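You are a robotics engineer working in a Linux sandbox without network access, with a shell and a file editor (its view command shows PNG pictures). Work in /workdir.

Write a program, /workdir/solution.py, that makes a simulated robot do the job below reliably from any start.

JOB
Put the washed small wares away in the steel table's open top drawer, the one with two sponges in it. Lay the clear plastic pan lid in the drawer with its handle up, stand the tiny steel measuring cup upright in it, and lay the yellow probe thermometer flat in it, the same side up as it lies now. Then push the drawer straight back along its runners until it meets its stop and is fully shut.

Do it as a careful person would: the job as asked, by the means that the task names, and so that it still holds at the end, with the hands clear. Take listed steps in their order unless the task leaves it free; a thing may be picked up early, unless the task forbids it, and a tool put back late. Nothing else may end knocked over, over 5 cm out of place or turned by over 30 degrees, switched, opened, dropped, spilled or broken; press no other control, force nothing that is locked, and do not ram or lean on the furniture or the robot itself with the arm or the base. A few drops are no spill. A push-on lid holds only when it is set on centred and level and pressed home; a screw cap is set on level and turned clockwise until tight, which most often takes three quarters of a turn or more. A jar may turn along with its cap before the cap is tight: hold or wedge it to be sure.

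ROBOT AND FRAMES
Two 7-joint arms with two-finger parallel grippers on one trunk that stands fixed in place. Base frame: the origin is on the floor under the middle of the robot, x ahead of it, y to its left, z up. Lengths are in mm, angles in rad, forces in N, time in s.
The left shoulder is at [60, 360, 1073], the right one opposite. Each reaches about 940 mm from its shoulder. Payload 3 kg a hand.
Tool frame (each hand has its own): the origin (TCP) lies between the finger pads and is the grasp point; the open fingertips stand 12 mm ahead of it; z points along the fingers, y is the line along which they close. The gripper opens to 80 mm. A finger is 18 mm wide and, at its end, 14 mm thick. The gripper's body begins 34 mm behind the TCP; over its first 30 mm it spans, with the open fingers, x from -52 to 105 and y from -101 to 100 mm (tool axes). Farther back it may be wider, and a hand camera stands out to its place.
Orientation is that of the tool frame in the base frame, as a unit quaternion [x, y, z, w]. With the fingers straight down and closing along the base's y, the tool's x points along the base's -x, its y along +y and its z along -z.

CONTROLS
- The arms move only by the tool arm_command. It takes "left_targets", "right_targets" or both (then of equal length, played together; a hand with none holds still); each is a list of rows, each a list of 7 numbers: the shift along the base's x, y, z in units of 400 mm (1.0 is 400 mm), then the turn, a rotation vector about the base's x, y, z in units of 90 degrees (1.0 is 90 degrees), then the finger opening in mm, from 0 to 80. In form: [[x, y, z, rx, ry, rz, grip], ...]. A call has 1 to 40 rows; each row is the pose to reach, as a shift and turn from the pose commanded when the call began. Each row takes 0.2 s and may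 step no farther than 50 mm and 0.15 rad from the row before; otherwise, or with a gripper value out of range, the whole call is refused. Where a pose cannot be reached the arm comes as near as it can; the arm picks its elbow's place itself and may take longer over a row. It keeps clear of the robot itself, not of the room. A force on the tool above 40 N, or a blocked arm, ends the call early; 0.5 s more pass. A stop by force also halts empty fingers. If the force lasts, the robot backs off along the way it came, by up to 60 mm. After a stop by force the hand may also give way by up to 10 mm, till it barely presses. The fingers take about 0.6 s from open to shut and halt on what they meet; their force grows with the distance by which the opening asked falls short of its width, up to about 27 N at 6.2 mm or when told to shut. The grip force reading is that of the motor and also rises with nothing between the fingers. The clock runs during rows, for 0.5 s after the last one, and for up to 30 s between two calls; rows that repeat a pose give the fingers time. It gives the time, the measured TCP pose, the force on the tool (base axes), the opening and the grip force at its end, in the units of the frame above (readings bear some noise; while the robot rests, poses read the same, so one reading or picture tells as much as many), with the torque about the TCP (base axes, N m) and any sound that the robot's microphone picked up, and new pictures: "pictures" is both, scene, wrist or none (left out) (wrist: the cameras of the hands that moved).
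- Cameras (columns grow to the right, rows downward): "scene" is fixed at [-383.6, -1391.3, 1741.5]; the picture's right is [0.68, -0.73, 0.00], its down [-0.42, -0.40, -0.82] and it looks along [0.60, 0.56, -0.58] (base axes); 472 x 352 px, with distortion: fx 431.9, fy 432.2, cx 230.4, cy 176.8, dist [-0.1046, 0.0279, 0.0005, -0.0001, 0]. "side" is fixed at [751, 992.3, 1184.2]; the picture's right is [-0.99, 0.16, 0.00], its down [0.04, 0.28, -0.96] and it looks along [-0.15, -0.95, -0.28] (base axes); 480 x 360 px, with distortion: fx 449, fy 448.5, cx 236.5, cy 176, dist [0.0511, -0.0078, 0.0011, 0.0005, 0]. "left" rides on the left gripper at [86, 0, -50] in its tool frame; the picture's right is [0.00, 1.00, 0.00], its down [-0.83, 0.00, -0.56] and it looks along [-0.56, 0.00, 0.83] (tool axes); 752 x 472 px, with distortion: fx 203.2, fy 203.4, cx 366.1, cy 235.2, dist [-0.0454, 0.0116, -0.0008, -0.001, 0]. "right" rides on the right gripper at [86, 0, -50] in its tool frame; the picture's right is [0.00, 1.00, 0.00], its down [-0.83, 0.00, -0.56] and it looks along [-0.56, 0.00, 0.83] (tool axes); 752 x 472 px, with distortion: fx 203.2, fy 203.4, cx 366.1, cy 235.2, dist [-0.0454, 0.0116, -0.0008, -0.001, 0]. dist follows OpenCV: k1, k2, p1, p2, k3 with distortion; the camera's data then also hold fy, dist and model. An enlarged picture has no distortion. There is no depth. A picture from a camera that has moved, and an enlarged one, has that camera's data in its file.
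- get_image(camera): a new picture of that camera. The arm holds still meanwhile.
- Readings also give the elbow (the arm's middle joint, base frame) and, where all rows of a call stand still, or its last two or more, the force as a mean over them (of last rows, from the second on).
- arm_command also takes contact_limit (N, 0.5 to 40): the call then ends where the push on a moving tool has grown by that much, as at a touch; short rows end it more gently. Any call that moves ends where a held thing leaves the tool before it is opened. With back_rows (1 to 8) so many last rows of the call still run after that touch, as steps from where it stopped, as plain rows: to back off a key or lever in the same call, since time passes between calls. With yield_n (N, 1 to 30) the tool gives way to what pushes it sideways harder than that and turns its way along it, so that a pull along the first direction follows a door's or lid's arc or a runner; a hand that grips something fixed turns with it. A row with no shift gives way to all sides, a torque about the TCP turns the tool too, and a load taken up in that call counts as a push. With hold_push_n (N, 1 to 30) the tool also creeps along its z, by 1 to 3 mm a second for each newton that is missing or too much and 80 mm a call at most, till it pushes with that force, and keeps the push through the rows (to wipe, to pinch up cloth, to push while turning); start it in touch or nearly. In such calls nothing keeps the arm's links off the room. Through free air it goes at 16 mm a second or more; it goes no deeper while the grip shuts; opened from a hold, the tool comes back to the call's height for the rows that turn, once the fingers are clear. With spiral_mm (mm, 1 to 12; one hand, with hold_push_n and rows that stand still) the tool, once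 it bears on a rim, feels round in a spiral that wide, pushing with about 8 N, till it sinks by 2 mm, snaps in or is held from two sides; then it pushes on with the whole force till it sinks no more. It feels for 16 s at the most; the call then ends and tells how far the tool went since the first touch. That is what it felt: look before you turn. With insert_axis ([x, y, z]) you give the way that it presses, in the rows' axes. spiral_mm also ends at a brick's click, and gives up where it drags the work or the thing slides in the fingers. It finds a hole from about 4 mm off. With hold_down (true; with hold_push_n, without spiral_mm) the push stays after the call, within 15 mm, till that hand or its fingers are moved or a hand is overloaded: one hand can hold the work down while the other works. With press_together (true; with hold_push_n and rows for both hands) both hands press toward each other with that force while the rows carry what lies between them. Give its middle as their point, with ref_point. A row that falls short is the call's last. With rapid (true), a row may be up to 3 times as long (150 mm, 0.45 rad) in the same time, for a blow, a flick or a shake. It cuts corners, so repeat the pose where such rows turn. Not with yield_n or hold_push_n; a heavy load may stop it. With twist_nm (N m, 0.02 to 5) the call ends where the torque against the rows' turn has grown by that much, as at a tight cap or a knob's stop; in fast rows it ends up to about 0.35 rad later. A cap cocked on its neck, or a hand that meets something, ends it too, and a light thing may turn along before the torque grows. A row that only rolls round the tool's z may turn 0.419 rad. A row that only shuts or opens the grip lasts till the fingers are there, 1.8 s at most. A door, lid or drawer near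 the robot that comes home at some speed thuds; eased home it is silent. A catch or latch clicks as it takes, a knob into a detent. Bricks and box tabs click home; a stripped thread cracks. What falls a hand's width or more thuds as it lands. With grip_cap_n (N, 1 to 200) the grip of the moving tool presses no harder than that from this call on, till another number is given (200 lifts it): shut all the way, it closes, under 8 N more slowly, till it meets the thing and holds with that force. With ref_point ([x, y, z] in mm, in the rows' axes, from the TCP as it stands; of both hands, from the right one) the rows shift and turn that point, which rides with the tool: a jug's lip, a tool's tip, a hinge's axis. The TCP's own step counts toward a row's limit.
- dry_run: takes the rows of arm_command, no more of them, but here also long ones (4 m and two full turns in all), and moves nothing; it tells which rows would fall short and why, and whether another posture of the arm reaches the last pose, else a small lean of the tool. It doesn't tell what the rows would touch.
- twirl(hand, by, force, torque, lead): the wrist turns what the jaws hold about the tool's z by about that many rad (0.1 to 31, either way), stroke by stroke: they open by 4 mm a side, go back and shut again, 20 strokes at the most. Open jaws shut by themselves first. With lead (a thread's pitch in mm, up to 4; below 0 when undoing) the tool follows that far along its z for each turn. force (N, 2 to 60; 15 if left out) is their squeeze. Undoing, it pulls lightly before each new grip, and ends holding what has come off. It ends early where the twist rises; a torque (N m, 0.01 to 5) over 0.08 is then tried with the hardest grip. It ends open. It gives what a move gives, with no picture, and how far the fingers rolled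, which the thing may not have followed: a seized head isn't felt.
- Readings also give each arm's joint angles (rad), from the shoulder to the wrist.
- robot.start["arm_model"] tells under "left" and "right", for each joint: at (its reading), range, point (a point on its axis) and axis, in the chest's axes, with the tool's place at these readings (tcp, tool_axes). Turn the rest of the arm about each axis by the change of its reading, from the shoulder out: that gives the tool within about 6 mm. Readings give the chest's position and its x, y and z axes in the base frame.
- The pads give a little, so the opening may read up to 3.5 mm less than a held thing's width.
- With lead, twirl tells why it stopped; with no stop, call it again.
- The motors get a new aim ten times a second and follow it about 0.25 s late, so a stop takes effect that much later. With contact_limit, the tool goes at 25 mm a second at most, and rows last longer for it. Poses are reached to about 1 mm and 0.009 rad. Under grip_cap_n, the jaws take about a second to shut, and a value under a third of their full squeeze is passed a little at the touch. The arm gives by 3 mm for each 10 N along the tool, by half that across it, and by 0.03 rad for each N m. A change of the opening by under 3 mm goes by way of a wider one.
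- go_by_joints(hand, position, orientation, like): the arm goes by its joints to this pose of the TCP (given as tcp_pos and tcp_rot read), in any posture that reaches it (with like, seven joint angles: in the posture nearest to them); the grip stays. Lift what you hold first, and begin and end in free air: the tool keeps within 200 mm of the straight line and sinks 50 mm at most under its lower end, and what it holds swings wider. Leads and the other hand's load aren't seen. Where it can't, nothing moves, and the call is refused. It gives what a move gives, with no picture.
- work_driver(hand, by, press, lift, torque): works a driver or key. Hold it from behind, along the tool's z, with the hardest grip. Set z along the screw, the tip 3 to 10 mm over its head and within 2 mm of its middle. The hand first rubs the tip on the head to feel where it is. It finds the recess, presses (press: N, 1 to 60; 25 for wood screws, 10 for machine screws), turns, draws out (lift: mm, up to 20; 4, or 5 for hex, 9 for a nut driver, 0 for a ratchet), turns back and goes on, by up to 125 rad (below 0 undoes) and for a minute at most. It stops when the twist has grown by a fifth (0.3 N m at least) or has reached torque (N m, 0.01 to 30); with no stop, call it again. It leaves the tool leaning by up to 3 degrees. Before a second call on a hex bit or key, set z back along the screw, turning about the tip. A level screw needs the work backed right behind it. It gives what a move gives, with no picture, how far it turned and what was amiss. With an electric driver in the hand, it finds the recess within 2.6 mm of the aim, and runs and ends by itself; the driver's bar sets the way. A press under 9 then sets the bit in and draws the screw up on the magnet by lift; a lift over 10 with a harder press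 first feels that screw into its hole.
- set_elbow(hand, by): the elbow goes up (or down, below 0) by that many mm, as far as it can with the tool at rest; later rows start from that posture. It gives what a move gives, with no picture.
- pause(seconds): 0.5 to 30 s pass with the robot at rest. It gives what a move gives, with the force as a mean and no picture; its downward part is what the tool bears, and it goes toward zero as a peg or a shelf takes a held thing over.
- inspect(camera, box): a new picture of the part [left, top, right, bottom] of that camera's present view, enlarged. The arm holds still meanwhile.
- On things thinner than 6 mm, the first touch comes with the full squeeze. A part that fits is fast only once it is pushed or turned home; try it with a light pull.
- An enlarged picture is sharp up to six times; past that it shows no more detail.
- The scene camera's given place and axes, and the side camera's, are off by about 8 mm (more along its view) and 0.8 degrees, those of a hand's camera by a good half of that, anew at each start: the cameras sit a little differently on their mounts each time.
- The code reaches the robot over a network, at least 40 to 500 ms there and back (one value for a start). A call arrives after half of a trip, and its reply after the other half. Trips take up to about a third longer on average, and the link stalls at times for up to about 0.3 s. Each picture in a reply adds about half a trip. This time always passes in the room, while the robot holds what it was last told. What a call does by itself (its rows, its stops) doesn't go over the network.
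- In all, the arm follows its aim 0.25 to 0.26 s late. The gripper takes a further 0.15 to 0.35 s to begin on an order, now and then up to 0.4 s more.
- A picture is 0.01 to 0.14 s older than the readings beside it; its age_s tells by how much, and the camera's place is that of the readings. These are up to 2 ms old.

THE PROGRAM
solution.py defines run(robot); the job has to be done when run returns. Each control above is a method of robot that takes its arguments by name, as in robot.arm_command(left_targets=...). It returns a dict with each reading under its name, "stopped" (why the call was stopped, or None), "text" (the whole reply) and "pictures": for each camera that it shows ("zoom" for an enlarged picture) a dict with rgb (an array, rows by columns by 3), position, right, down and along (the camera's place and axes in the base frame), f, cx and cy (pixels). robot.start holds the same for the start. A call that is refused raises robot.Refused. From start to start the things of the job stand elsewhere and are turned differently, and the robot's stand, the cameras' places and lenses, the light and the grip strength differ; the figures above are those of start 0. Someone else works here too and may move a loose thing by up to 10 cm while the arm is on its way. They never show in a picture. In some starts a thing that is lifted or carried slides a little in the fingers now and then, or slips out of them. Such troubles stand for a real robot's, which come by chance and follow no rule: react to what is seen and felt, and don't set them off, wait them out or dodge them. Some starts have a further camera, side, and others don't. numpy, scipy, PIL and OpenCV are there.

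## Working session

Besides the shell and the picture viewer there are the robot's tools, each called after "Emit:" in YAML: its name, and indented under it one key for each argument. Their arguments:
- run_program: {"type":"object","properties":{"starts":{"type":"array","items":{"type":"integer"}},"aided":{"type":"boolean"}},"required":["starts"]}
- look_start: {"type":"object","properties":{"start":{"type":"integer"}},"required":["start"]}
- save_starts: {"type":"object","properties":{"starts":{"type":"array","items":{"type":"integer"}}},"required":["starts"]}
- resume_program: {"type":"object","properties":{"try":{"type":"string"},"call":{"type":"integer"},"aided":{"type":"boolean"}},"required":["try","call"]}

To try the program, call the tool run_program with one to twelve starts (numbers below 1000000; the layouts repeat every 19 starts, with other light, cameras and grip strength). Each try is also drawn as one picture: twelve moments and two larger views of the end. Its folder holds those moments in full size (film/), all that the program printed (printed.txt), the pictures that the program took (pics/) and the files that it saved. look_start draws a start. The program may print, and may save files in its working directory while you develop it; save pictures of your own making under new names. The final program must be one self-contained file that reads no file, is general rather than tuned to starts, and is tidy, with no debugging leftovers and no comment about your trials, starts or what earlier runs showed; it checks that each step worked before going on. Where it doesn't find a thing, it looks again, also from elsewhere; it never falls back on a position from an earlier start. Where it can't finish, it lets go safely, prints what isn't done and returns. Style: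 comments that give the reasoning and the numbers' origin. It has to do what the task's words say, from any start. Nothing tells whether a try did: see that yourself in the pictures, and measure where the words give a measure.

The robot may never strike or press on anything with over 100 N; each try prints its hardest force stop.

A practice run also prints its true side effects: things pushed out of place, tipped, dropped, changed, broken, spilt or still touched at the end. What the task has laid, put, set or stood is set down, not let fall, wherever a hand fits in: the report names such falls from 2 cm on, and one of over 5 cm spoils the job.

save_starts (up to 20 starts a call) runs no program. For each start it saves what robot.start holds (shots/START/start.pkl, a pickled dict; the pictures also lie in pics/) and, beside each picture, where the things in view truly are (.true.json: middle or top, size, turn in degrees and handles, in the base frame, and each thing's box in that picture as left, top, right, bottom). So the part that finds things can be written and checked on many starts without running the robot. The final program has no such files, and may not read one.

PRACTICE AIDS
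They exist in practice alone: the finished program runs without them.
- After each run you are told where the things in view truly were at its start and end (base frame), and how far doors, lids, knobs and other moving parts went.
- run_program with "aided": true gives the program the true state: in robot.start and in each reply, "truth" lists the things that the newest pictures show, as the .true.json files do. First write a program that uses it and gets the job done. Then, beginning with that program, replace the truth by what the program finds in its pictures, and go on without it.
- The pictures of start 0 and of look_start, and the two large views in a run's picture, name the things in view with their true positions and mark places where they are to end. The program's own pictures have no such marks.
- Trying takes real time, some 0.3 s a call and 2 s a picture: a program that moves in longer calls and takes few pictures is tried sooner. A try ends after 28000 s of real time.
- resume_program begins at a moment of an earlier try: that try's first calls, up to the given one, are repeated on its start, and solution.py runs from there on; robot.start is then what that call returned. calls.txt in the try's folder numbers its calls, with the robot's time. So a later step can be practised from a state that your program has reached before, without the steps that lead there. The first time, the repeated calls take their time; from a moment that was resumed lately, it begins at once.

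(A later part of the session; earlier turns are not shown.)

View /workdir/runs/015_start72/film.png

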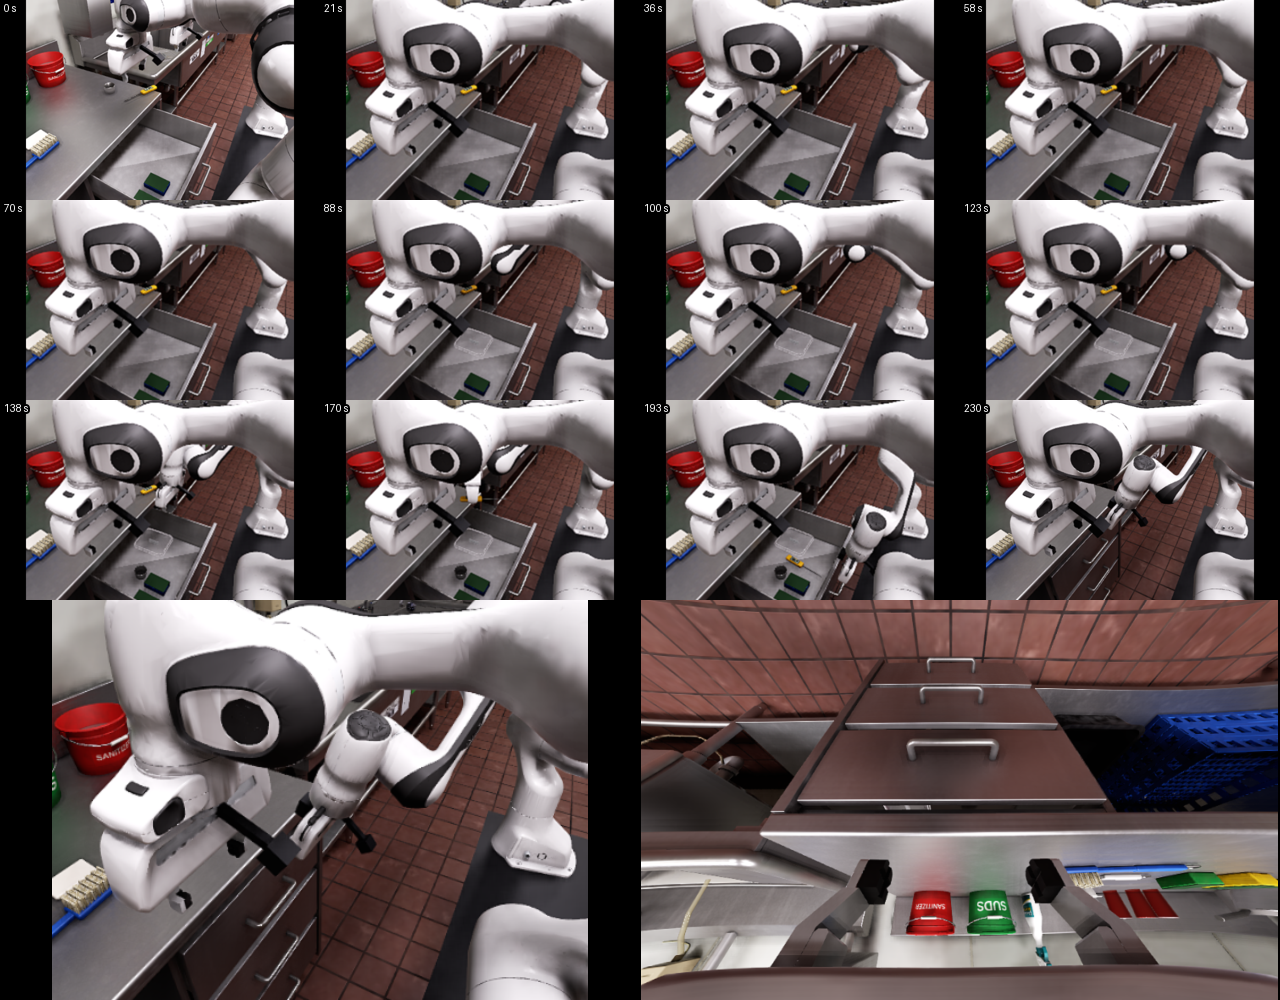

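```bash
cd /workdir && ls && cat build.sh && wc -l src/*.py && cat src/p1_geom.py src/p2*.py
```

```text
build.sh
dev
elb.py
lg.py
lib.py
mont.py
moved.py
pics
rep.py
runs
shots
show.py
solution.py
src
src_bak1
start0
summ.py
summ2.py
t1.py
t10.py
t11.py
t12.py
t13.py
t14.py
t15.py
t16.py
t17.py
t18.py
t19.py
t2.py
t20.py
t21.py
t22.py
t3.py
t4.py
t5.py
t6.py
t7.py
t8.py
t9.py
tv.py
v
cd /workdir; cat src/p*.py > v/clean.py; if [ "$1" = clean ]; then cp v/clean.py solution.py; else cat v/clean.py dev/spy.py > solution.py; fi; python3 -c "import solution" && wc -l solution.py
  107 src/p1_geom.py
   95 src/p2_view.py
  110 src/p3_room.py
   96 src/p4_find.py
  187 src/p5_arm.py
  112 src/p6_room.py
  443 src/p7_job.py
 1150 total
"""Put the pan lid, the measuring cup and the thermometer into the open drawer, then shut it.

The drawer is known by its two sponges. Its edges give the room frame in which everything is
planned: the origin lies on the floor under the table's front edge, on the drawer's middle
line; u runs along the runners into the table, v to the left, z up. Lengths are in mm.

The right hand, on whose side the things lie, carries them. It grips from above, since only
an upright hand fits into the drawer; what lies too far off for that is first brought nearer
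with the hand leaning outward. Sizes of the furniture and of the things were measured once,
in pictures and by touch. Where they all are is found anew in the hand cameras' pictures.
"""
from collections import namedtuple

import cv2
import numpy as np
from scipy.ndimage import maximum_filter1d, uniform_filter1d
from scipy.optimize import least_squares
from scipy.spatial.transform import Rotation

# ---------------------------------------------------------------- the furniture

TABLE_Z, BOARD_Z, DRAWER_Z = 880.0, 840.0, 625.0  # table top, drainboard, the drawer's floor
WALL_TOP, PANEL_TOP = 793.0, 823.0                # the drawer's walls and its front panel
SPONGE_TOP = DRAWER_Z + 32
WALL_V = 249.5     # the top of a side wall, from the drawer's middle line
EDGE_U = 3.0       # the bright streak on the table's rounded front edge
PANEL_U = 15.0     # the middle of the front panel's top when the drawer is shut
HANDLE_U, HANDLE_Z = -33.0, 712.0  # the middle of the handle's bar then

# area is (u from, u to, v from, v to); the camera is aimed at the lookouts one after another.
Surface = namedtuple('Surface', 'z area lookouts')
TABLE = Surface(TABLE_Z, (0, 560, -290, 260), ((240, -100), (70, -170), (300, 80)))
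BOARD = Surface(BOARD_Z, (135, 700, -965, -440), ((400, -690), (250, -590), (400, -830)))
DRAWER = Surface(DRAWER_Z, (-400, 130, -247, 247), ((-125, -122), (-150, 20), (-190, -160)))

TRAVEL_Z = 965.0   # at this TCP height even the held lid passes 20 mm over the cup's rim


class Setback(Exception):
    """A step did not go as planned; the text says what was seen or felt."""


# ---------------------------------------------------------------- geometry

UP = np.array([0.0, 0.0, 1.0])


def unit(vector):
    return vector / np.linalg.norm(vector, axis=-1, keepdims=True)


def distance(a, b):
    return np.linalg.norm(np.subtract(a, b), axis=-1)


def heading(angle):
    return np.stack([np.cos(angle), np.sin(angle)], -1)


def bearing(vector):
    return np.arctan2(vector[..., 1], vector[..., 0])


def wrap(angle):
    return (angle + np.pi) % (2 * np.pi) - np.pi


def turned(angle):
    return Rotation.from_rotvec(angle * UP).as_matrix()


def at(place, z):
    """The point (or points) over a place at height z."""
    return np.insert(np.asarray(place, float)[..., :2], 2, z, axis=-1)


def around(place, reach):
    return (place[0] - reach, place[0] + reach, place[1] - reach, place[1] + reach)


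def widened(area, by):
    return np.add(area, [-by, by, -by, by])


class Frame:
    """A frame on the floor, given by its place and its turn in the robot's base frame."""

    def __init__(self, x=0.0, y=0.0, yaw=0.0):
        self.origin, self.yaw, self.axes = np.array([x, y, 0.0]), yaw, turned(yaw)

    def from_base(self, point):
        return (np.asarray(point, float) - self.origin) @ self.axes

    def to_base(self, point):
        return np.asarray(point, float) @ self.axes.T + self.origin


class Grid:
    """Evenly spaced places over an area; the first index runs along u, the second along v."""

    def __init__(self, area, step):
        self.step = step
        ticks = [np.arange(low, high + step / 2, step) for low, high in (area[:2], area[2:])]
        self.places = np.stack(np.meshgrid(*ticks, indexing='ij'), -1)

    def place(self, index):
        return self.places[0, 0] + self.step * np.asarray(index, float)


# ---------------------------------------------------------------- pictures

# A hand camera's place and its right, down and along axes in the tool frame, as specified.
CAMERA_PLACE = np.array([86.0, 0.0, -50.0])
CAMERA_AXES = np.array([[0, 1, 0], [-0.83, 0, -0.56], [-0.56, 0, 0.83]]).T
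MOUNT_SPREAD = np.repeat([4.5, 0.008], 3)  # how far (mm, rad) it is said to sit off that

Patch = namedtuple('Patch', 'centroid middle yaw length width whole')


class View:
    """A hand camera's picture, which can be redrawn as a level plane seen from above."""

    def __init__(self, picture, opening, mount_error=(0.0,) * 6):
        self.picture = picture
        self.remount(mount_error)
        # The room is mostly bare steel, so its near-grey pixels give the colour cast.
        rgb = np.asarray(picture['rgb'], np.float32)
        high = rgb.max(2)
        steel = rgb[(rgb.min(2) > 0.65 * high) & (high > 70) & (high < 235)]
        self.rgb = rgb / np.median(steel / steel.mean(1, keepdims=True), 0) if len(steel) else rgb
        # The hand fills the lowest rows. The fingers are blanked with 5 mm to spare.
        self.usable = np.ones(high.shape, np.float32)
        self.usable[385:] = 0
        for side in (-1, 1):
            finger = np.array([(x, side * (opening / 2 + y), z) for x in (-14, 14)
                               for y, z in ((-5, 17), (18, 17), (-5, -34), (40, -34))])
            outline = self.pixels((finger - CAMERA_PLACE) @ CAMERA_AXES).astype(np.int32)
            cv2.fillConvexPoly(self.usable, cv2.convexHull(outline), 0)

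    def remount(self, error):
        """Correct the camera's given pose by a shift and a turn in its own axes."""
        given = np.array([self.picture[name] for name in ('right', 'down', 'along')], float).T
        self.place = np.array(self.picture['position'], float) + given @ error[:3]
        self.axes = given @ Rotation.from_rotvec(error[3:]).as_matrix()

    def ray(self, frame, points):
        return (frame.to_base(points) - self.place) @ self.axes

    def hit(self, frame, ray, z):
        ray = self.axes @ ray
        return frame.from_base(self.place + ray * (z - self.place[2]) / ray[2])[:2]

    def pixels(self, rays):
        p = self.picture
        k1, k2, p1, p2, k3 = p.get('dist', np.zeros(5))
        depth = np.maximum(rays[..., 2], 1e-3)
        x, y = rays[..., 0] / depth, rays[..., 1] / depth
        r2 = x * x + y * y
        radial = 1 + r2 * (k1 + r2 * (k2 + r2 * k3))
        column = p['cx'] + p['f'] * (x * radial + 2 * p1 * x * y + p2 * (r2 + 2 * x * x))
        row = p['cy'] + p.get('fy', p['f']) * (y * radial + 2 * p2 * x * y + p1 * (r2 + 2 * y * y))
        # The lens formula holds only up to the picture's corners.
        outside = r2 > 1.3 * (p['cx'] ** 2 + p['cy'] ** 2) / p['f'] ** 2
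        return np.where(outside[..., None], -99, np.stack([column, row], -1)).astype(np.float32)

    def top(self, frame, grid, z):
        """The colours over the grid at height z, and which of its cells the camera sees."""
        source = self.pixels(self.ray(frame, at(grid.places, z)))
        rgb = cv2.remap(self.rgb, source, None, cv2.INTER_LINEAR, borderMode=cv2.BORDER_REPLICATE)
        return rgb, cv2.remap(self.usable, source, None, cv2.INTER_LINEAR) > 0.99


def grown(mask, cells):
    return cv2.dilate(mask.astype(np.uint8), np.ones((2 * cells + 1,) * 2, np.uint8)) > 0


def patches(tint, strong, seen, grid):
    """Coloured patches; each ends where its tint has fallen to half, however sharp the picture."""
    found = []
    count, labels = cv2.connectedComponents(grown(strong & seen, int(4 / grid.step)).astype(np.uint8))
    for near in (labels == label for label in range(1, count)):
        core = near & strong
        if core.sum() * grid.step ** 2 > 400:
            cells = np.argwhere(near & (tint > 0.5 * np.median(tint[core]))).astype(np.float32)
            middle, sides, angle = cv2.minAreaRect(cells)
            width, length = (np.sort(sides) + 1) * grid.step
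            yaw = np.radians(angle + 90 * (sides[1] > sides[0]))
            found.append(Patch(grid.place(cells.mean(0)), grid.place(middle), yaw, length, width, seen[near].all()))
    return found


def edge_field(rgb, seen, grain):
    """For each cell, the direction of the edge there, as a vector at twice its normal's angle.

    Doubling the angle makes light and dark lines look alike, and any edge well above the
    grain (grey levels a cell) counts as 1: steel and clear plastic change with every view.
    """
    smooth = cv2.GaussianBlur(rgb, (0, 0), 0.8)
    du, dv = (cv2.Sobel(smooth, cv2.CV_32F, 1 - k, k, scale=1 / 8) for k in (1, 0))
    tensor = np.dstack([part.mean(2) for part in (du * du - dv * dv, 2 * du * dv, du * du + dv * dv)])
    tensor = cv2.GaussianBlur(tensor * seen[..., None], (0, 0), 1.2)
    return tensor[..., :2] / (tensor[..., 2:] + grain ** 2)
```

```bash
cd /workdir && cat src/p3*.py src/p4*.py
```

```text
# ---------------------------------------------------------------- finding the drawer

def find_sponges(view, frame, area, step):
    """The sponges' tops: green and 100 x 60 mm, which the green pail is not."""
    grid = Grid(area, step)
    rgb, seen = view.top(frame, grid, SPONGE_TOP)
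    green = rgb[..., 1] - np.maximum(rgb[..., 0], rgb[..., 2])
    return [patch for patch in patches(green, green > 0.06 * rgb.sum(2) + 4, seen, grid)
            if patch.whole and 85 < patch.length < 120 and 45 < patch.width < 78]


def sponge_pair(views):
    """The base-frame place between two sponges that lie within a drawer's width, or None."""
    for view in views:
        found = [patch.middle for patch in find_sponges(view, Frame(), (0, 1200, -900, 900), 3)]
        if len(found) == 2 and distance(*found) < 2 * WALL_V:
            return np.mean(found, 0)
    return None


def likely_yaws(views, middle):
    """Directions in which the drawer may run: along the commonest edges, away from the robot."""
    votes = np.zeros(90)
    for view in views:
        field = edge_field(*view.top(Frame(), Grid(around(middle, 450), 4), WALL_TOP), 4.0)
        degrees = np.rint(np.degrees(bearing(field) / 2)).astype(int) % 90
        votes += np.bincount(degrees.ravel(), (field ** 2).sum(2).ravel() ** 2, 90)
    votes = sum(np.roll(votes, k) * (3 - abs(k)) for k in range(-2, 3))
    peaks = np.flatnonzero((votes >= np.roll(votes, 1)) & (votes > np.roll(votes, -1)))
    yaws = np.radians(np.add.outer(peaks[np.argsort(-votes[peaks])][:2], [0, 90, 180, 270])).ravel()
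    return yaws[heading(yaws) @ middle > 0]


def streaks(view, frame, across, limits, span, z, flank):
    """For each mm along the axis `across`, how well (up to 1) a bright line shows there.

    The line lies at height z, covers `span` of the other axis and is lighter than what lies
    `flank` mm to both sides, as the top of a steel wall is.
    """
    limits = (limits[0] - flank, limits[1] + flank)
    rgb, seen = view.top(frame, Grid((*span, *limits) if across else (*limits, *span), 1.0), z)
    white = cv2.GaussianBlur(np.moveaxis(rgb.min(2), across, 0), (0, 0), flank / 5)
    seen = np.moveaxis(seen, across, 0)
    rise = white[flank:-flank] - np.maximum(white[:-2 * flank], white[2 * flank:])
    return (np.tanh(rise / 40) * (seen[:-2 * flank] & seen[2 * flank:])).mean(1)


def rough_room(views, middle):
    """The room frame and how far the drawer is drawn out, to about 10 mm, from its sponges."""
    def scan(frame, *line):
        # The views disagree by some 8 mm either way until the camera's mount is known.
        return np.mean([maximum_filter1d(streaks(view, frame, *line), 17) for view in views], 0)

    def peak(values, first):
        values = uniform_filter1d(values, 11)
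        return values.max(), first + values.argmax()

    guesses = []
    for yaw in likely_yaws(views, middle):
        frame = Frame(*middle, yaw)
        walls, apart = scan(frame, 1, (-470, 470), (-60, 60), WALL_TOP, 8), int(2 * WALL_V)
        wall_score, v = peak(np.minimum(walls[:-apart], walls[apart:]), WALL_V - 470)
        edge_score, edge = peak(scan(frame, 0, (0, 420), (v - 200, v + 200), TABLE_Z, 10), 0)
        panel_score, panel = peak(scan(frame, 0, (-450, -30), (v - 200, v + 200), PANEL_TOP, 16), -450)
        origin = frame.to_base([edge - EDGE_U, v, 0])
        guesses.append((wall_score + edge_score + panel_score, Frame(*origin[:2], yaw), edge - EDGE_U + PANEL_U - panel))
    return max(guesses, key=lambda guess: guess[0])[1:]


def fit_room(views, frame, drawn_out, mount_error):
    """Refine the frame, the drawer's travel and the camera's mount error together.

    The views are rolled against each other, so a mount error moves the drawer's lines and the
    sponges differently in each. Also tells whether the lines agree with the result.
    """
    along_u, along_v = np.linspace(60 - drawn_out, -30, 4), np.linspace(-240, 240, 7)
    # axis across it, place when shut, whether it moves with the drawer, pieces, height, flank
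    lines = ((1, WALL_V, 0, along_u, WALL_TOP, 7), (1, -WALL_V, 0, along_u, WALL_TOP, 7),
             (0, EDGE_U, 0, along_v, TABLE_Z, 9), (0, PANEL_U, 1, along_v, PANEL_TOP, 16))
    marks, sponges = [], []
    for view in views:
        view.remount(mount_error)
        for across, place, moves, cuts, z, flank in lines:
            first = place - moves * drawn_out - 20
            for span in zip(cuts, cuts[1:]):
                profile = streaks(view, frame, across, (first, first + 40), span, z, flank)
                if profile.max() > 0.3:
                    crest = first + np.flatnonzero(profile > 0.8 * profile.max()).mean()
                    point = at((np.mean(span), crest) if across else (crest, np.mean(span)), z)
                    marks.append((view, view.ray(frame, point), z, across, place, moves))
        for patch in find_sponges(view, frame, (-drawn_out, 60, -280, 280), 1.0):
            sponges.append((view, view.ray(frame, at(patch.centroid, SPONGE_TOP)), patch.centroid))
    twins = [(i, j) for i in range(len(sponges)) for j in range(i) if distance(sponges[i][2], sponges[j][2]) < 35]

    def misfit(x):
        room = Frame(*x[:3])
        for view in views:
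            view.remount(x[4:])
        off_line = [view.hit(room, ray, z)[across] - place + moves * x[3] for view, ray, z, across, place, moves in marks]
        tops = [view.hit(room, ray, SPONGE_TOP) for view, ray, _ in sponges]
        return np.concatenate([off_line, *(tops[i] - tops[j] for i, j in twins), x[4:] / MOUNT_SPREAD])

    fit = least_squares(misfit, [*frame.origin[:2], frame.yaw, drawn_out, *mount_error], loss='soft_l1',
                        x_scale=[4.5, 4.5, 0.008, 4.5, *MOUNT_SPREAD])
    # Good marks scatter by about 1 mm; the views together hold some 45 of them.
    agreeing = [mark[2:] for mark, off in zip(marks, fit.fun) if abs(off) < 3]
    sound = len(set(agreeing)) == len(lines) and len(agreeing) > max(20, 0.7 * len(marks))
    return Frame(*fit.x[:3]), fit.x[3], fit.x[4:], sound


# ---------------------------------------------------------------- finding the things

# score is the share of the outline that shows; display_up is told for the thermometer only.
Sighting = namedtuple('Sighting', 'place yaw surface score display_up', defaults=[None])


def rounded_outline(half_length, half_width, rounding, spacing):
    """Rows of x, y and the normal's angle around a rectangle with round corners."""
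    rows = []
    for quarter, (a, b) in enumerate([(half_length, half_width), (half_width, half_length)] * 2):
        side = [(a, y, 0.0) for y in np.arange(rounding - b, b - rounding, spacing)]
        corner = [(*(rounding * (heading(t) - 1) + (a, b)), t) for t in np.arange(0, np.pi / 2, spacing / rounding)]
        rows.append(np.array(side + corner) @ turned(quarter * np.pi / 2).T + quarter * np.pi / 2 * UP)
    return np.vstack(rows)


# A shape lists outlines, each with its height over the surface and its share of the score.
LID_SHAPE = ((14, 0.40, rounded_outline(88, 81.5, 20, 3)),       # flange
             (3, 0.35, rounded_outline(84, 77.5, 17, 3)),        # plate
             (20, 0.25, rounded_outline(27, 4.5, 4.5, 2)))       # handle, along the long side
CUP_SHAPE = ((40, 1.0, rounded_outline(29.3, 29.3, 29.3, 1)),)   # rim; the foot is narrower
THERMOMETER_SHAPE = ((14, 0.5, rounded_outline(50, 16, 6, 2)),   # body
                     (9, 0.5, np.array([(x, 0, np.pi / 2) for x in range(58, 140, 2)])))  # probe


def match(view, frame, shape, surface, area, step, yaws, grain, faint=False):
    """The place in the area and the turn at which the shape lies best on the picture's edges."""
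    pad = int(max(np.hypot(*outline[:, :2].T).max() for *_, outline in shape) / step) + 2
    grid = Grid(widened(area, pad * step), step)
    fields = []
    for height, *_ in shape:
        rgb, seen = view.top(frame, grid, surface.z + height)
        # A sponge's green and blue edges would pass for a part of any outline.
        seen &= ~grown(rgb[..., 0] < 0.7 * rgb.max(2) - 6, int(9 / step))
        if faint:  # only thin lines: leave out the lamps' smooth glare
            rgb = rgb - cv2.GaussianBlur(rgb, (0, 0), 2.4)
        fields.append(edge_field(rgb, seen, grain))
    found = []
    for yaw in yaws:
        score = 0
        for field, (_, share, outline) in zip(fields, shape):
            stencil = np.zeros((2 * pad + 1, 2 * pad + 1, 2), np.float32)
            cells = np.rint(outline[:, :2] @ turned(yaw)[:2, :2].T / step).astype(int) + pad
            np.add.at(stencil, tuple(cells.T), heading(2 * (outline[:, 2] + yaw)) * share / len(outline))
            score = score + cv2.matchTemplate(field, stencil, cv2.TM_CCORR)
        best = np.unravel_index(score.argmax(), score.shape)
        found.append(Sighting(grid.place(np.add(best, pad)), yaw, surface, score[best]))
    return max(found, key=lambda sighting: sighting.score)


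def find_lid(view, frame, surface, area):
    rough = match(view, frame, LID_SHAPE, surface, area, 2.0, np.radians(np.arange(0, 180, 4)), 0.8, faint=True)
    # The lid is nearly square, so the fine look tries it both ways.
    yaws = rough.yaw + np.radians([quarter + k for quarter in (0, 90) for k in range(-4, 5)])
    return match(view, frame, LID_SHAPE, surface, around(rough.place, 12), 1.0, yaws, 0.8)


def find_cup(view, frame, surface, area):
    rough = match(view, frame, CUP_SHAPE, surface, area, 2.0, [0.0], 4.0)
    return match(view, frame, CUP_SHAPE, surface, around(rough.place, 6), 1.0, [0.0], 2.5)


def yellowness(rgb):
    tint = rgb[..., :2].min(-1) - rgb[..., 2]
    return tint, tint > 0.25 * rgb.max(-1) + 15  # the body has 0.4 to 0.8, the brush's bristles less


def find_thermometer(view, frame, surface, area):
    """Its place is the middle of the 100 x 32 mm yellow body; its yaw points along the probe."""
    grid = Grid(widened(area, 70), 1.5)
    rgb, seen = view.top(frame, grid, surface.z + 11)
    found = [Sighting(np.full(2, np.inf), 0.0, surface, 0.0)]
    for patch in patches(*yellowness(rgb), seen, grid):
        if 85 < patch.length < 130 and 24 < patch.width < 62:  # seen aslant, its side adds to it
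            yaws = patch.yaw + np.radians([end + k for end in (0, 180) for k in range(-5, 6)])
            best = match(view, frame, THERMOMETER_SHAPE, surface, around(patch.middle, 5), 1.0, yaws, 2.5)
            body = Frame(*frame.to_base(at(best.place, 0))[:2], frame.yaw + best.yaw)
            window, _ = view.top(body, Grid((-20, 20, -6, 6), 1.0), surface.z + 18)
            found.append(best._replace(display_up=yellowness(window)[1].mean() < 0.5))
    return max(found, key=lambda sighting: sighting.score)


# sure: a score that nothing else in the room reaches. held: the jaws' reading on the thing.
# The grip heights leave the fingertips (12 mm past the TCP) 4 mm over what lies below them;
# the cup is taken by its rim, where it is widest. inset: how far from a surface's edges its
# middle is to stay. plan: discs (along its yaw, radius) that cover it as seen from above.
Thing = namedtuple('Thing', 'name home find sure height grip_height grip_offset opening release held inset plan')
LID = Thing('pan lid', BOARD, find_lid, sure=0.55, height=14, grip_height=23, grip_offset=10,
            opening=50, release=50, held=9.3, inset=125, plan=((-12, 86), (12, 86)))
CUP = Thing('measuring cup', TABLE, find_cup, sure=0.62, height=40, grip_height=35, grip_offset=0,
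            opening=80, release=80, held=58.0, inset=70, plan=((0, 30),))
THERMOMETER = Thing('thermometer', TABLE, find_thermometer, sure=0.6, height=18, grip_height=16, grip_offset=0,
                    opening=65, release=46, held=31.5, inset=75,
                    plan=(*((x, 17) for x in range(-34, 35, 17)), *((x, 4) for x in range(60, 161, 10))))
```

```bash
cd /workdir && cat src/p5*.py src/p6*.py
```

```text
# ---------------------------------------------------------------- the arms

# From the robot's arm model: the links' lengths, the wrist's place behind and beside the TCP,
# and the angles by which the cranked links stand off their joints' axes.
UPPER_ARM, FOREARM, TOOL_LENGTH, WRIST_OFFSET = 326.6, 392.8, 207.0, 88.0
UPPER_CRANK, FOREARM_CRANK = 0.255, 0.212
MAX_ROLL = 2.55    # the last joint turns 2.86 rad each way from its middle
ROW_TURN = 0.13    # a row may turn by 0.15 rad
UPRIGHT = np.zeros(2)


def tool_axes(yaw, lean=UPRIGHT):
    """The tool's axes: fingers down, camera toward yaw, then the fingers swung toward lean (rad)."""
    c, s = heading(yaw)
    return Rotation.from_rotvec([lean[1], -lean[0], 0]).as_matrix() @ [[c, s, 0], [s, -c, 0], [0, 0, -1]]


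def yaw_and_lean(axes):
    z = axes[:, 2]
    lean = heading(bearing(z)) * np.arccos(np.clip(-z[2], -1, 1))
    return bearing(Rotation.from_rotvec([-lean[1], lean[0], 0]).apply(axes[:, 0])), lean


def corner_angles(span):
    """The angles at the shoulder and at the wrist in the triangle that the arm forms."""
    cosines = [(a * a + span ** 2 - b * b) / (2 * a * span) for a, b in ((UPPER_ARM, FOREARM), (FOREARM, UPPER_ARM))]
    return np.arccos(np.clip(cosines, -1, 1))


class Arm:
    """One arm, moved and read in the room frame."""

    def __init__(self, robot, side):
        self.robot, self.side = robot, side
        self.sign = 1 if side == 'right' else -1  # the left arm mirrors the right
        self.frame = Frame()
        self.reading = robot.start
        self.opening = 80.0
        self.held = None

    def read(self, name):
        return np.array(self.reading[f'{self.side}_{name}'], float)

    @property
    def shoulder(self):
        return self.frame.from_base([60, -360 * self.sign, 1073])

    @property
    def tcp(self):
        return self.frame.from_base(self.read('tcp_pos'))

    @property
    def axes(self):
        return self.frame.axes.T @ Rotation.from_quat(self.read('tcp_rot')).as_matrix()

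    def outward(self, point):
        return bearing(np.asarray(point)[..., :2] - self.shoulder[:2])

    def roll(self, point, yaw):
        """How far the last joint stands from its middle with the camera toward yaw."""
        return wrap(yaw - self.outward(point) - np.pi - self.sign * np.pi / 4)

    def wrist(self, point, axes):
        """The wrist's place, and the direction in which the tool stands out beside it."""
        z, reach = axes[:, 2], point - self.shoulder
        beside = unit(reach - (reach @ z)[..., None] * z)
        return point - TOOL_LENGTH * z - WRIST_OFFSET * beside, beside

    def slack(self, point, axes):
        """By how much the arm is short of full stretch in this pose."""
        return UPPER_ARM + FOREARM - distance(self.wrist(point, axes)[0], self.shoulder)

    def within_reach(self, point, axes):
        inward = at(-heading(self.outward(point)), 0)
        while self.slack(point, axes) < 2 and distance(point[:2], self.shoulder[:2]) > 300:
            point = point + inward
        return point

    def path(self, point, yaw, lean, step):
        """Poses from here on, evenly spaced and in reach; the hand turns the way its joint allows."""
        point0, (yaw0, lean0) = self.tcp, yaw_and_lean(self.axes)
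        point, lean = np.asarray(point, float), lean0 if lean is None else np.asarray(lean)
        turn = 0.0 if yaw is None else (wrap(self.outward(point) - self.outward(point0))
                                        + self.roll(point, yaw) - self.roll(point0, yaw0))
        count = int(max(distance(point, point0) / step, (abs(turn) + distance(lean, lean0)) / ROW_TURN)) + 1
        poses = [(point0, self.axes)]
        for part in np.arange(1, count + 1) / count:
            axes = tool_axes(yaw0 + part * turn, lean0 + part * (lean - lean0))
            poses.append((self.within_reach(point0 + part * (point - point0), axes), axes))
        return poses

    def play(self, start, poses, **options):
        """One call that goes through the poses; returns why it was stopped, or None."""
        rows = []
        for point, axes in poses:
            shift, turn = point - start[0], Rotation.from_matrix(axes @ start[1].T).as_rotvec()
            rows.append([*(self.frame.axes @ shift / 400), *(self.frame.axes @ turn / (np.pi / 2)), self.opening])
        try:
            self.take(self.robot.arm_command(**{f'{self.side}_targets': rows}, **options))
        except self.robot.Refused as refusal:
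            raise Setback(f'a move of the {self.side} arm was refused: {refusal}') from None
        return self.reading['stopped']

    def take(self, reading):
        self.reading = reading
        if self.held and self.read('width') < 4:  # less than the lid's handle, the thinnest hold
            name, self.held = self.held.name, None
            raise Setback(f'the {name} is not between the fingers')

    def check_arrival(self, point):
        if distance(self.tcp, point) > 12:
            raise Setback(f'the {self.side} arm fell short of its aim')

    def move(self, point, yaw=None, lean=None, step=40.0, feel=None):
        """Go straight to a pose by `step` mm a row. With `feel` (N), stop at a touch and return True."""
        poses = self.path(point, yaw, lean, step)
        rows = 40 if yaw is None else int(3 / ROW_TURN)  # a call must turn by less than half a turn
        for first in range(0, len(poses) - 1, rows):
            stopped = self.play(poses[first], poses[first + 1:first + 1 + rows], **({'contact_limit': feel} if feel else {}))
            if stopped and feel:
                return True
            if stopped:
                raise Setback(f'the {self.side} arm was stopped: {stopped}')
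        self.check_arrival(poses[-1][0])
        return False

    def shift(self, by, **options):
        return self.move(self.tcp + by, **options)

    def push_to(self, point, step=5.0, feel=12.0):
        """Push on to a point, or return True where two touches in one place show a stop.

        The drawer's runners take about 3.5 N, and starting it moving some 5 N more.
        """
        last = None
        while self.move(point, step=step, feel=feel):
            if last is not None and distance(last, point) - distance(self.tcp, point) < 1.5:
                return True
            last = self.tcp
        return False

    def fingers(self, opening):
        self.opening, self.held = float(opening), None
        here = (self.tcp, self.axes)
        self.play(here, [here] * 3)

    def grip(self, thing):
        self.fingers(0)
        if abs(self.read('width') - thing.held) > 5:  # the pads give by up to 3.5 mm
            raise Setback(f'the fingers did not close on the {thing.name}')
        self.held = thing

    def rise(self):
        if self.tcp[2] < TRAVEL_Z - 10:
            self.move(at(self.tcp, TRAVEL_Z))

    def posture(self, point, axes):
        """The joint angles for a pose, with the elbow over the line from shoulder to hand."""
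        outward, (yaw, lean) = self.outward(point), yaw_and_lean(axes)
        reach = self.wrist(point, axes)[0] - self.shoulder
        at_shoulder, at_wrist = corner_angles(np.linalg.norm(reach))
        from_vertical = np.arccos(unit(reach)[2])
        upper, fore = from_vertical - at_shoulder - UPPER_CRANK, from_vertical + at_wrist + FOREARM_CRANK
        return np.array([self.sign * wrap(outward + self.frame.yaw), upper, 0, fore - upper, 0,
                         np.pi - fore - lean @ heading(outward), -self.sign * self.roll(point, yaw) - np.pi / 4])

    def swing(self, point, yaw, lean=UPRIGHT):
        """Go through free air to a pose, and into the posture for which reach and room are worked out.

        On straight moves the arm lets its elbow drift aside, till a joint meets its end.
        """
        axes = tool_axes(yaw, lean)
        point = self.within_reach(np.asarray(point, float), axes)
        try:
            self.take(self.robot.go_by_joints(
                hand=self.side, position=self.frame.to_base(point).tolist(), like=self.posture(point, axes).tolist(),
                orientation=Rotation.from_matrix(self.frame.axes @ axes).as_quat().tolist()))
        except self.robot.Refused:
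            self.move(point, yaw, lean)
        self.check_arrival(point)

    def park(self):
        """Before its own shoulder and above everything nearby, out of the other arm's way."""
        self.rise()
        self.swing(self.frame.from_base([400, -430 * self.sign, 1180]), np.pi - self.frame.yaw)


# ---------------------------------------------------------------- room to move

# The hand as balls (x, y, z, radius in the tool frame): body, box, camera, handles, flange.
HAND_BALLS = np.array(
    [(x, y, z, 10) for x in (-22, 22) for y in (-92, -46, 0, 46, 92) for z in (-44, -90)]
    + [(-45, y, z, 8) for y in (-10, 10) for z in (-46, -72)] + [(88, 0, -65, 22)]
    + [(x, y, -125, 22) for x in (-20, 20) for y in (-68, 68)]
    + [(0, 0, z, 46) for z in range(-130, -260, -20)], float)
FINGER_BALLS = ((7, 3, 9), (12, -12, 10), (18, -26, 11))  # outside the pad, z, radius
# The wrist's fork and the forearm: to the arm's left, back along the forearm, radius.
WRIST_BALLS = np.array([(-10, 0, 50), (20, 0, 52), (50, 0, 52), (75, 0, 52), (95, 0, 37), (90, 40, 40),
                        (90, 80, 35), (85, 120, 35), (80, 160, 35), (0, 220, 58), (0, 300, 58)], float)

Block = namedtuple('Block', 'place yaw half_sides rounding bottom top')


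def box(u0, u1, v0, v1, bottom, top):
    return Block(((u0 + u1) / 2, (v0 + v1) / 2), 0.0, ((u1 - u0) / 2, (v1 - v0) / 2), 0, bottom, top)


def blocks_of(thing, place, yaw, surface):
    top = surface.z + thing.height
    if thing is LID:
        return [Block(place, yaw, (88, 81), 20, surface.z, top), Block(place, yaw, (28, 5), 0, surface.z, top + 10)]
    return [Block(place + x * heading(yaw), 0.0, (r, r), r, surface.z, top) for x, r in thing.plan]


HANGING_BIN = box(489, 800, -500, -305, 1095, 1335)
PAILS = box(540, 800, -292, 150, TABLE_Z, 1040)
BOARD_RIM = [box(100, 700, -440, -400, BOARD_Z, 890), box(100, 135, -1500, -400, BOARD_Z, 890)]
OVERHANG = [box(0, 900, -292, 1500, 840, TABLE_Z), box(22, 900, -292, 300, 800, 840), HANGING_BIN]
SURROUNDINGS = [*BOARD_RIM, HANGING_BIN, PAILS]


def drawer_walls(drawn_out):
    front = 22 - drawn_out
    return [box(front, 225, 247, 256, 600, WALL_TOP), box(front, 225, -256, -247, 600, WALL_TOP),
            box(front, front + 7, -256, 256, 600, WALL_TOP), box(front - 18, front, -280, 280, 600, PANEL_TOP)]


def arm_balls(arm, points, axes, opening):
    """The balls (middles for each TCP in points, radii) that cover the right hand and forearm."""
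    fingers = [(0, side * (opening / 2 + y), z, r) for side in (-1, 1) for y, z, r in FINGER_BALLS]
    hand = np.vstack([HAND_BALLS, fingers])
    wrist, beside = arm.wrist(points, axes)
    back = unit(arm.shoulder - wrist)
    rise = corner_angles(distance(arm.shoulder, wrist))[1][:, None] + FOREARM_CRANK
    forearm = back * np.cos(rise) + unit(UP - back[:, 2:] * back) * np.sin(rise)
    links = wrist[:, None] + WRIST_BALLS[:, :2] @ np.stack([np.cross(beside, axes[:, 2]), forearm], 1)
    return np.hstack([points[:, None] + hand[:, :3] @ axes.T, links]), np.hstack([hand[:, 3], WRIST_BALLS[:, 2]])


def thing_balls(thing, places, yaw, surface):
    along, radii = np.transpose(thing.plan)
    return at(places[:, None] + np.outer(along, heading(yaw)), surface.z + 5), radii


def clearance(middles, radii, blocks):
    """For each set of balls, the smallest gap to any of the blocks."""
    least = np.full(middles.shape[:-2], np.inf)
    for block in blocks:
        local = abs((middles[..., :2] - block.place) @ turned(block.yaw)[:2, :2])
        aside = np.linalg.norm(np.maximum(local - block.half_sides + block.rounding, 0), axis=-1) - block.rounding
        above = np.maximum(block.bottom - middles[..., 2], middles[..., 2] - block.top)
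        least = np.minimum(least, (np.hypot(np.maximum(aside, 0), np.maximum(above, 0)) - radii).min(-1))
    return least


def way_down(middles, radii, blocks):
    """The smallest gap at the end of a way straight down, or to what overhangs that way."""
    passing = [clearance(middles + lift * UP, radii, OVERHANG) for lift in (60, 120, 170, 215)]
    return np.min([clearance(middles, radii, blocks), *passing], 0)


Spot = namedtuple('Spot', 'room tcp yaw middles radii')


def free_spots(arm, thing, turn, blocks):
    """Where the hand can set the thing down in the drawer, roomiest first.

    turn is the thing's yaw less the hand's. A mm of the arm's slack is worth 2.5 mm of gap,
    since an arm near full stretch only has to get there, not to keep off anything.
    """
    points = at(Grid((-230, -50, -200, 200), 7).places.reshape(-1, 2), DRAWER_Z + thing.grip_height)
    spots = []
    for yaw in np.radians(np.arange(0, 360, 90 if thing is CUP else 30)):
        axes = tool_axes(yaw)
        tcps = points[(arm.slack(points, axes) > 4) & (abs(arm.roll(points, yaw)) < MAX_ROLL)]
        parts = arm_balls(arm, tcps, axes, thing.release), thing_balls(thing, tcps[:, :2], yaw + turn, DRAWER)
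        middles, radii = (np.hstack(both) for both in zip(*parts))
        room = np.minimum(way_down(middles, radii, blocks), 2.5 * arm.slack(tcps, axes))
        spots += [Spot(room[k], tcps[k], yaw, middles[k], radii) for k in np.flatnonzero(room > 2)]
    return sorted(spots, key=lambda spot: -spot.room)


def best_spot(arm, thing, turn, blocks):
    """The roomiest spot; for the cup, the one that also leaves the most room for the thermometer."""
    spots = free_spots(arm, thing, turn, blocks)
    if not spots:
        raise Setback(f'there is no room for the {thing.name} where the hand can go')
    later = free_spots(arm, THERMOMETER, 0.0, blocks)[:800:5] if thing is CUP else []
    if not later:
        return spots[0]
    rooms, middles = np.array([spot.room for spot in later]), np.array([spot.middles for spot in later])

    def room_for_both(spot):
        gaps = clearance(middles, later[0].radii, blocks_of(CUP, spot.tcp[:2], 0.0, DRAWER))
        return min(spot.room, np.minimum(rooms, gaps).max())

    return max(spots[:1500:3], key=room_for_both)
```

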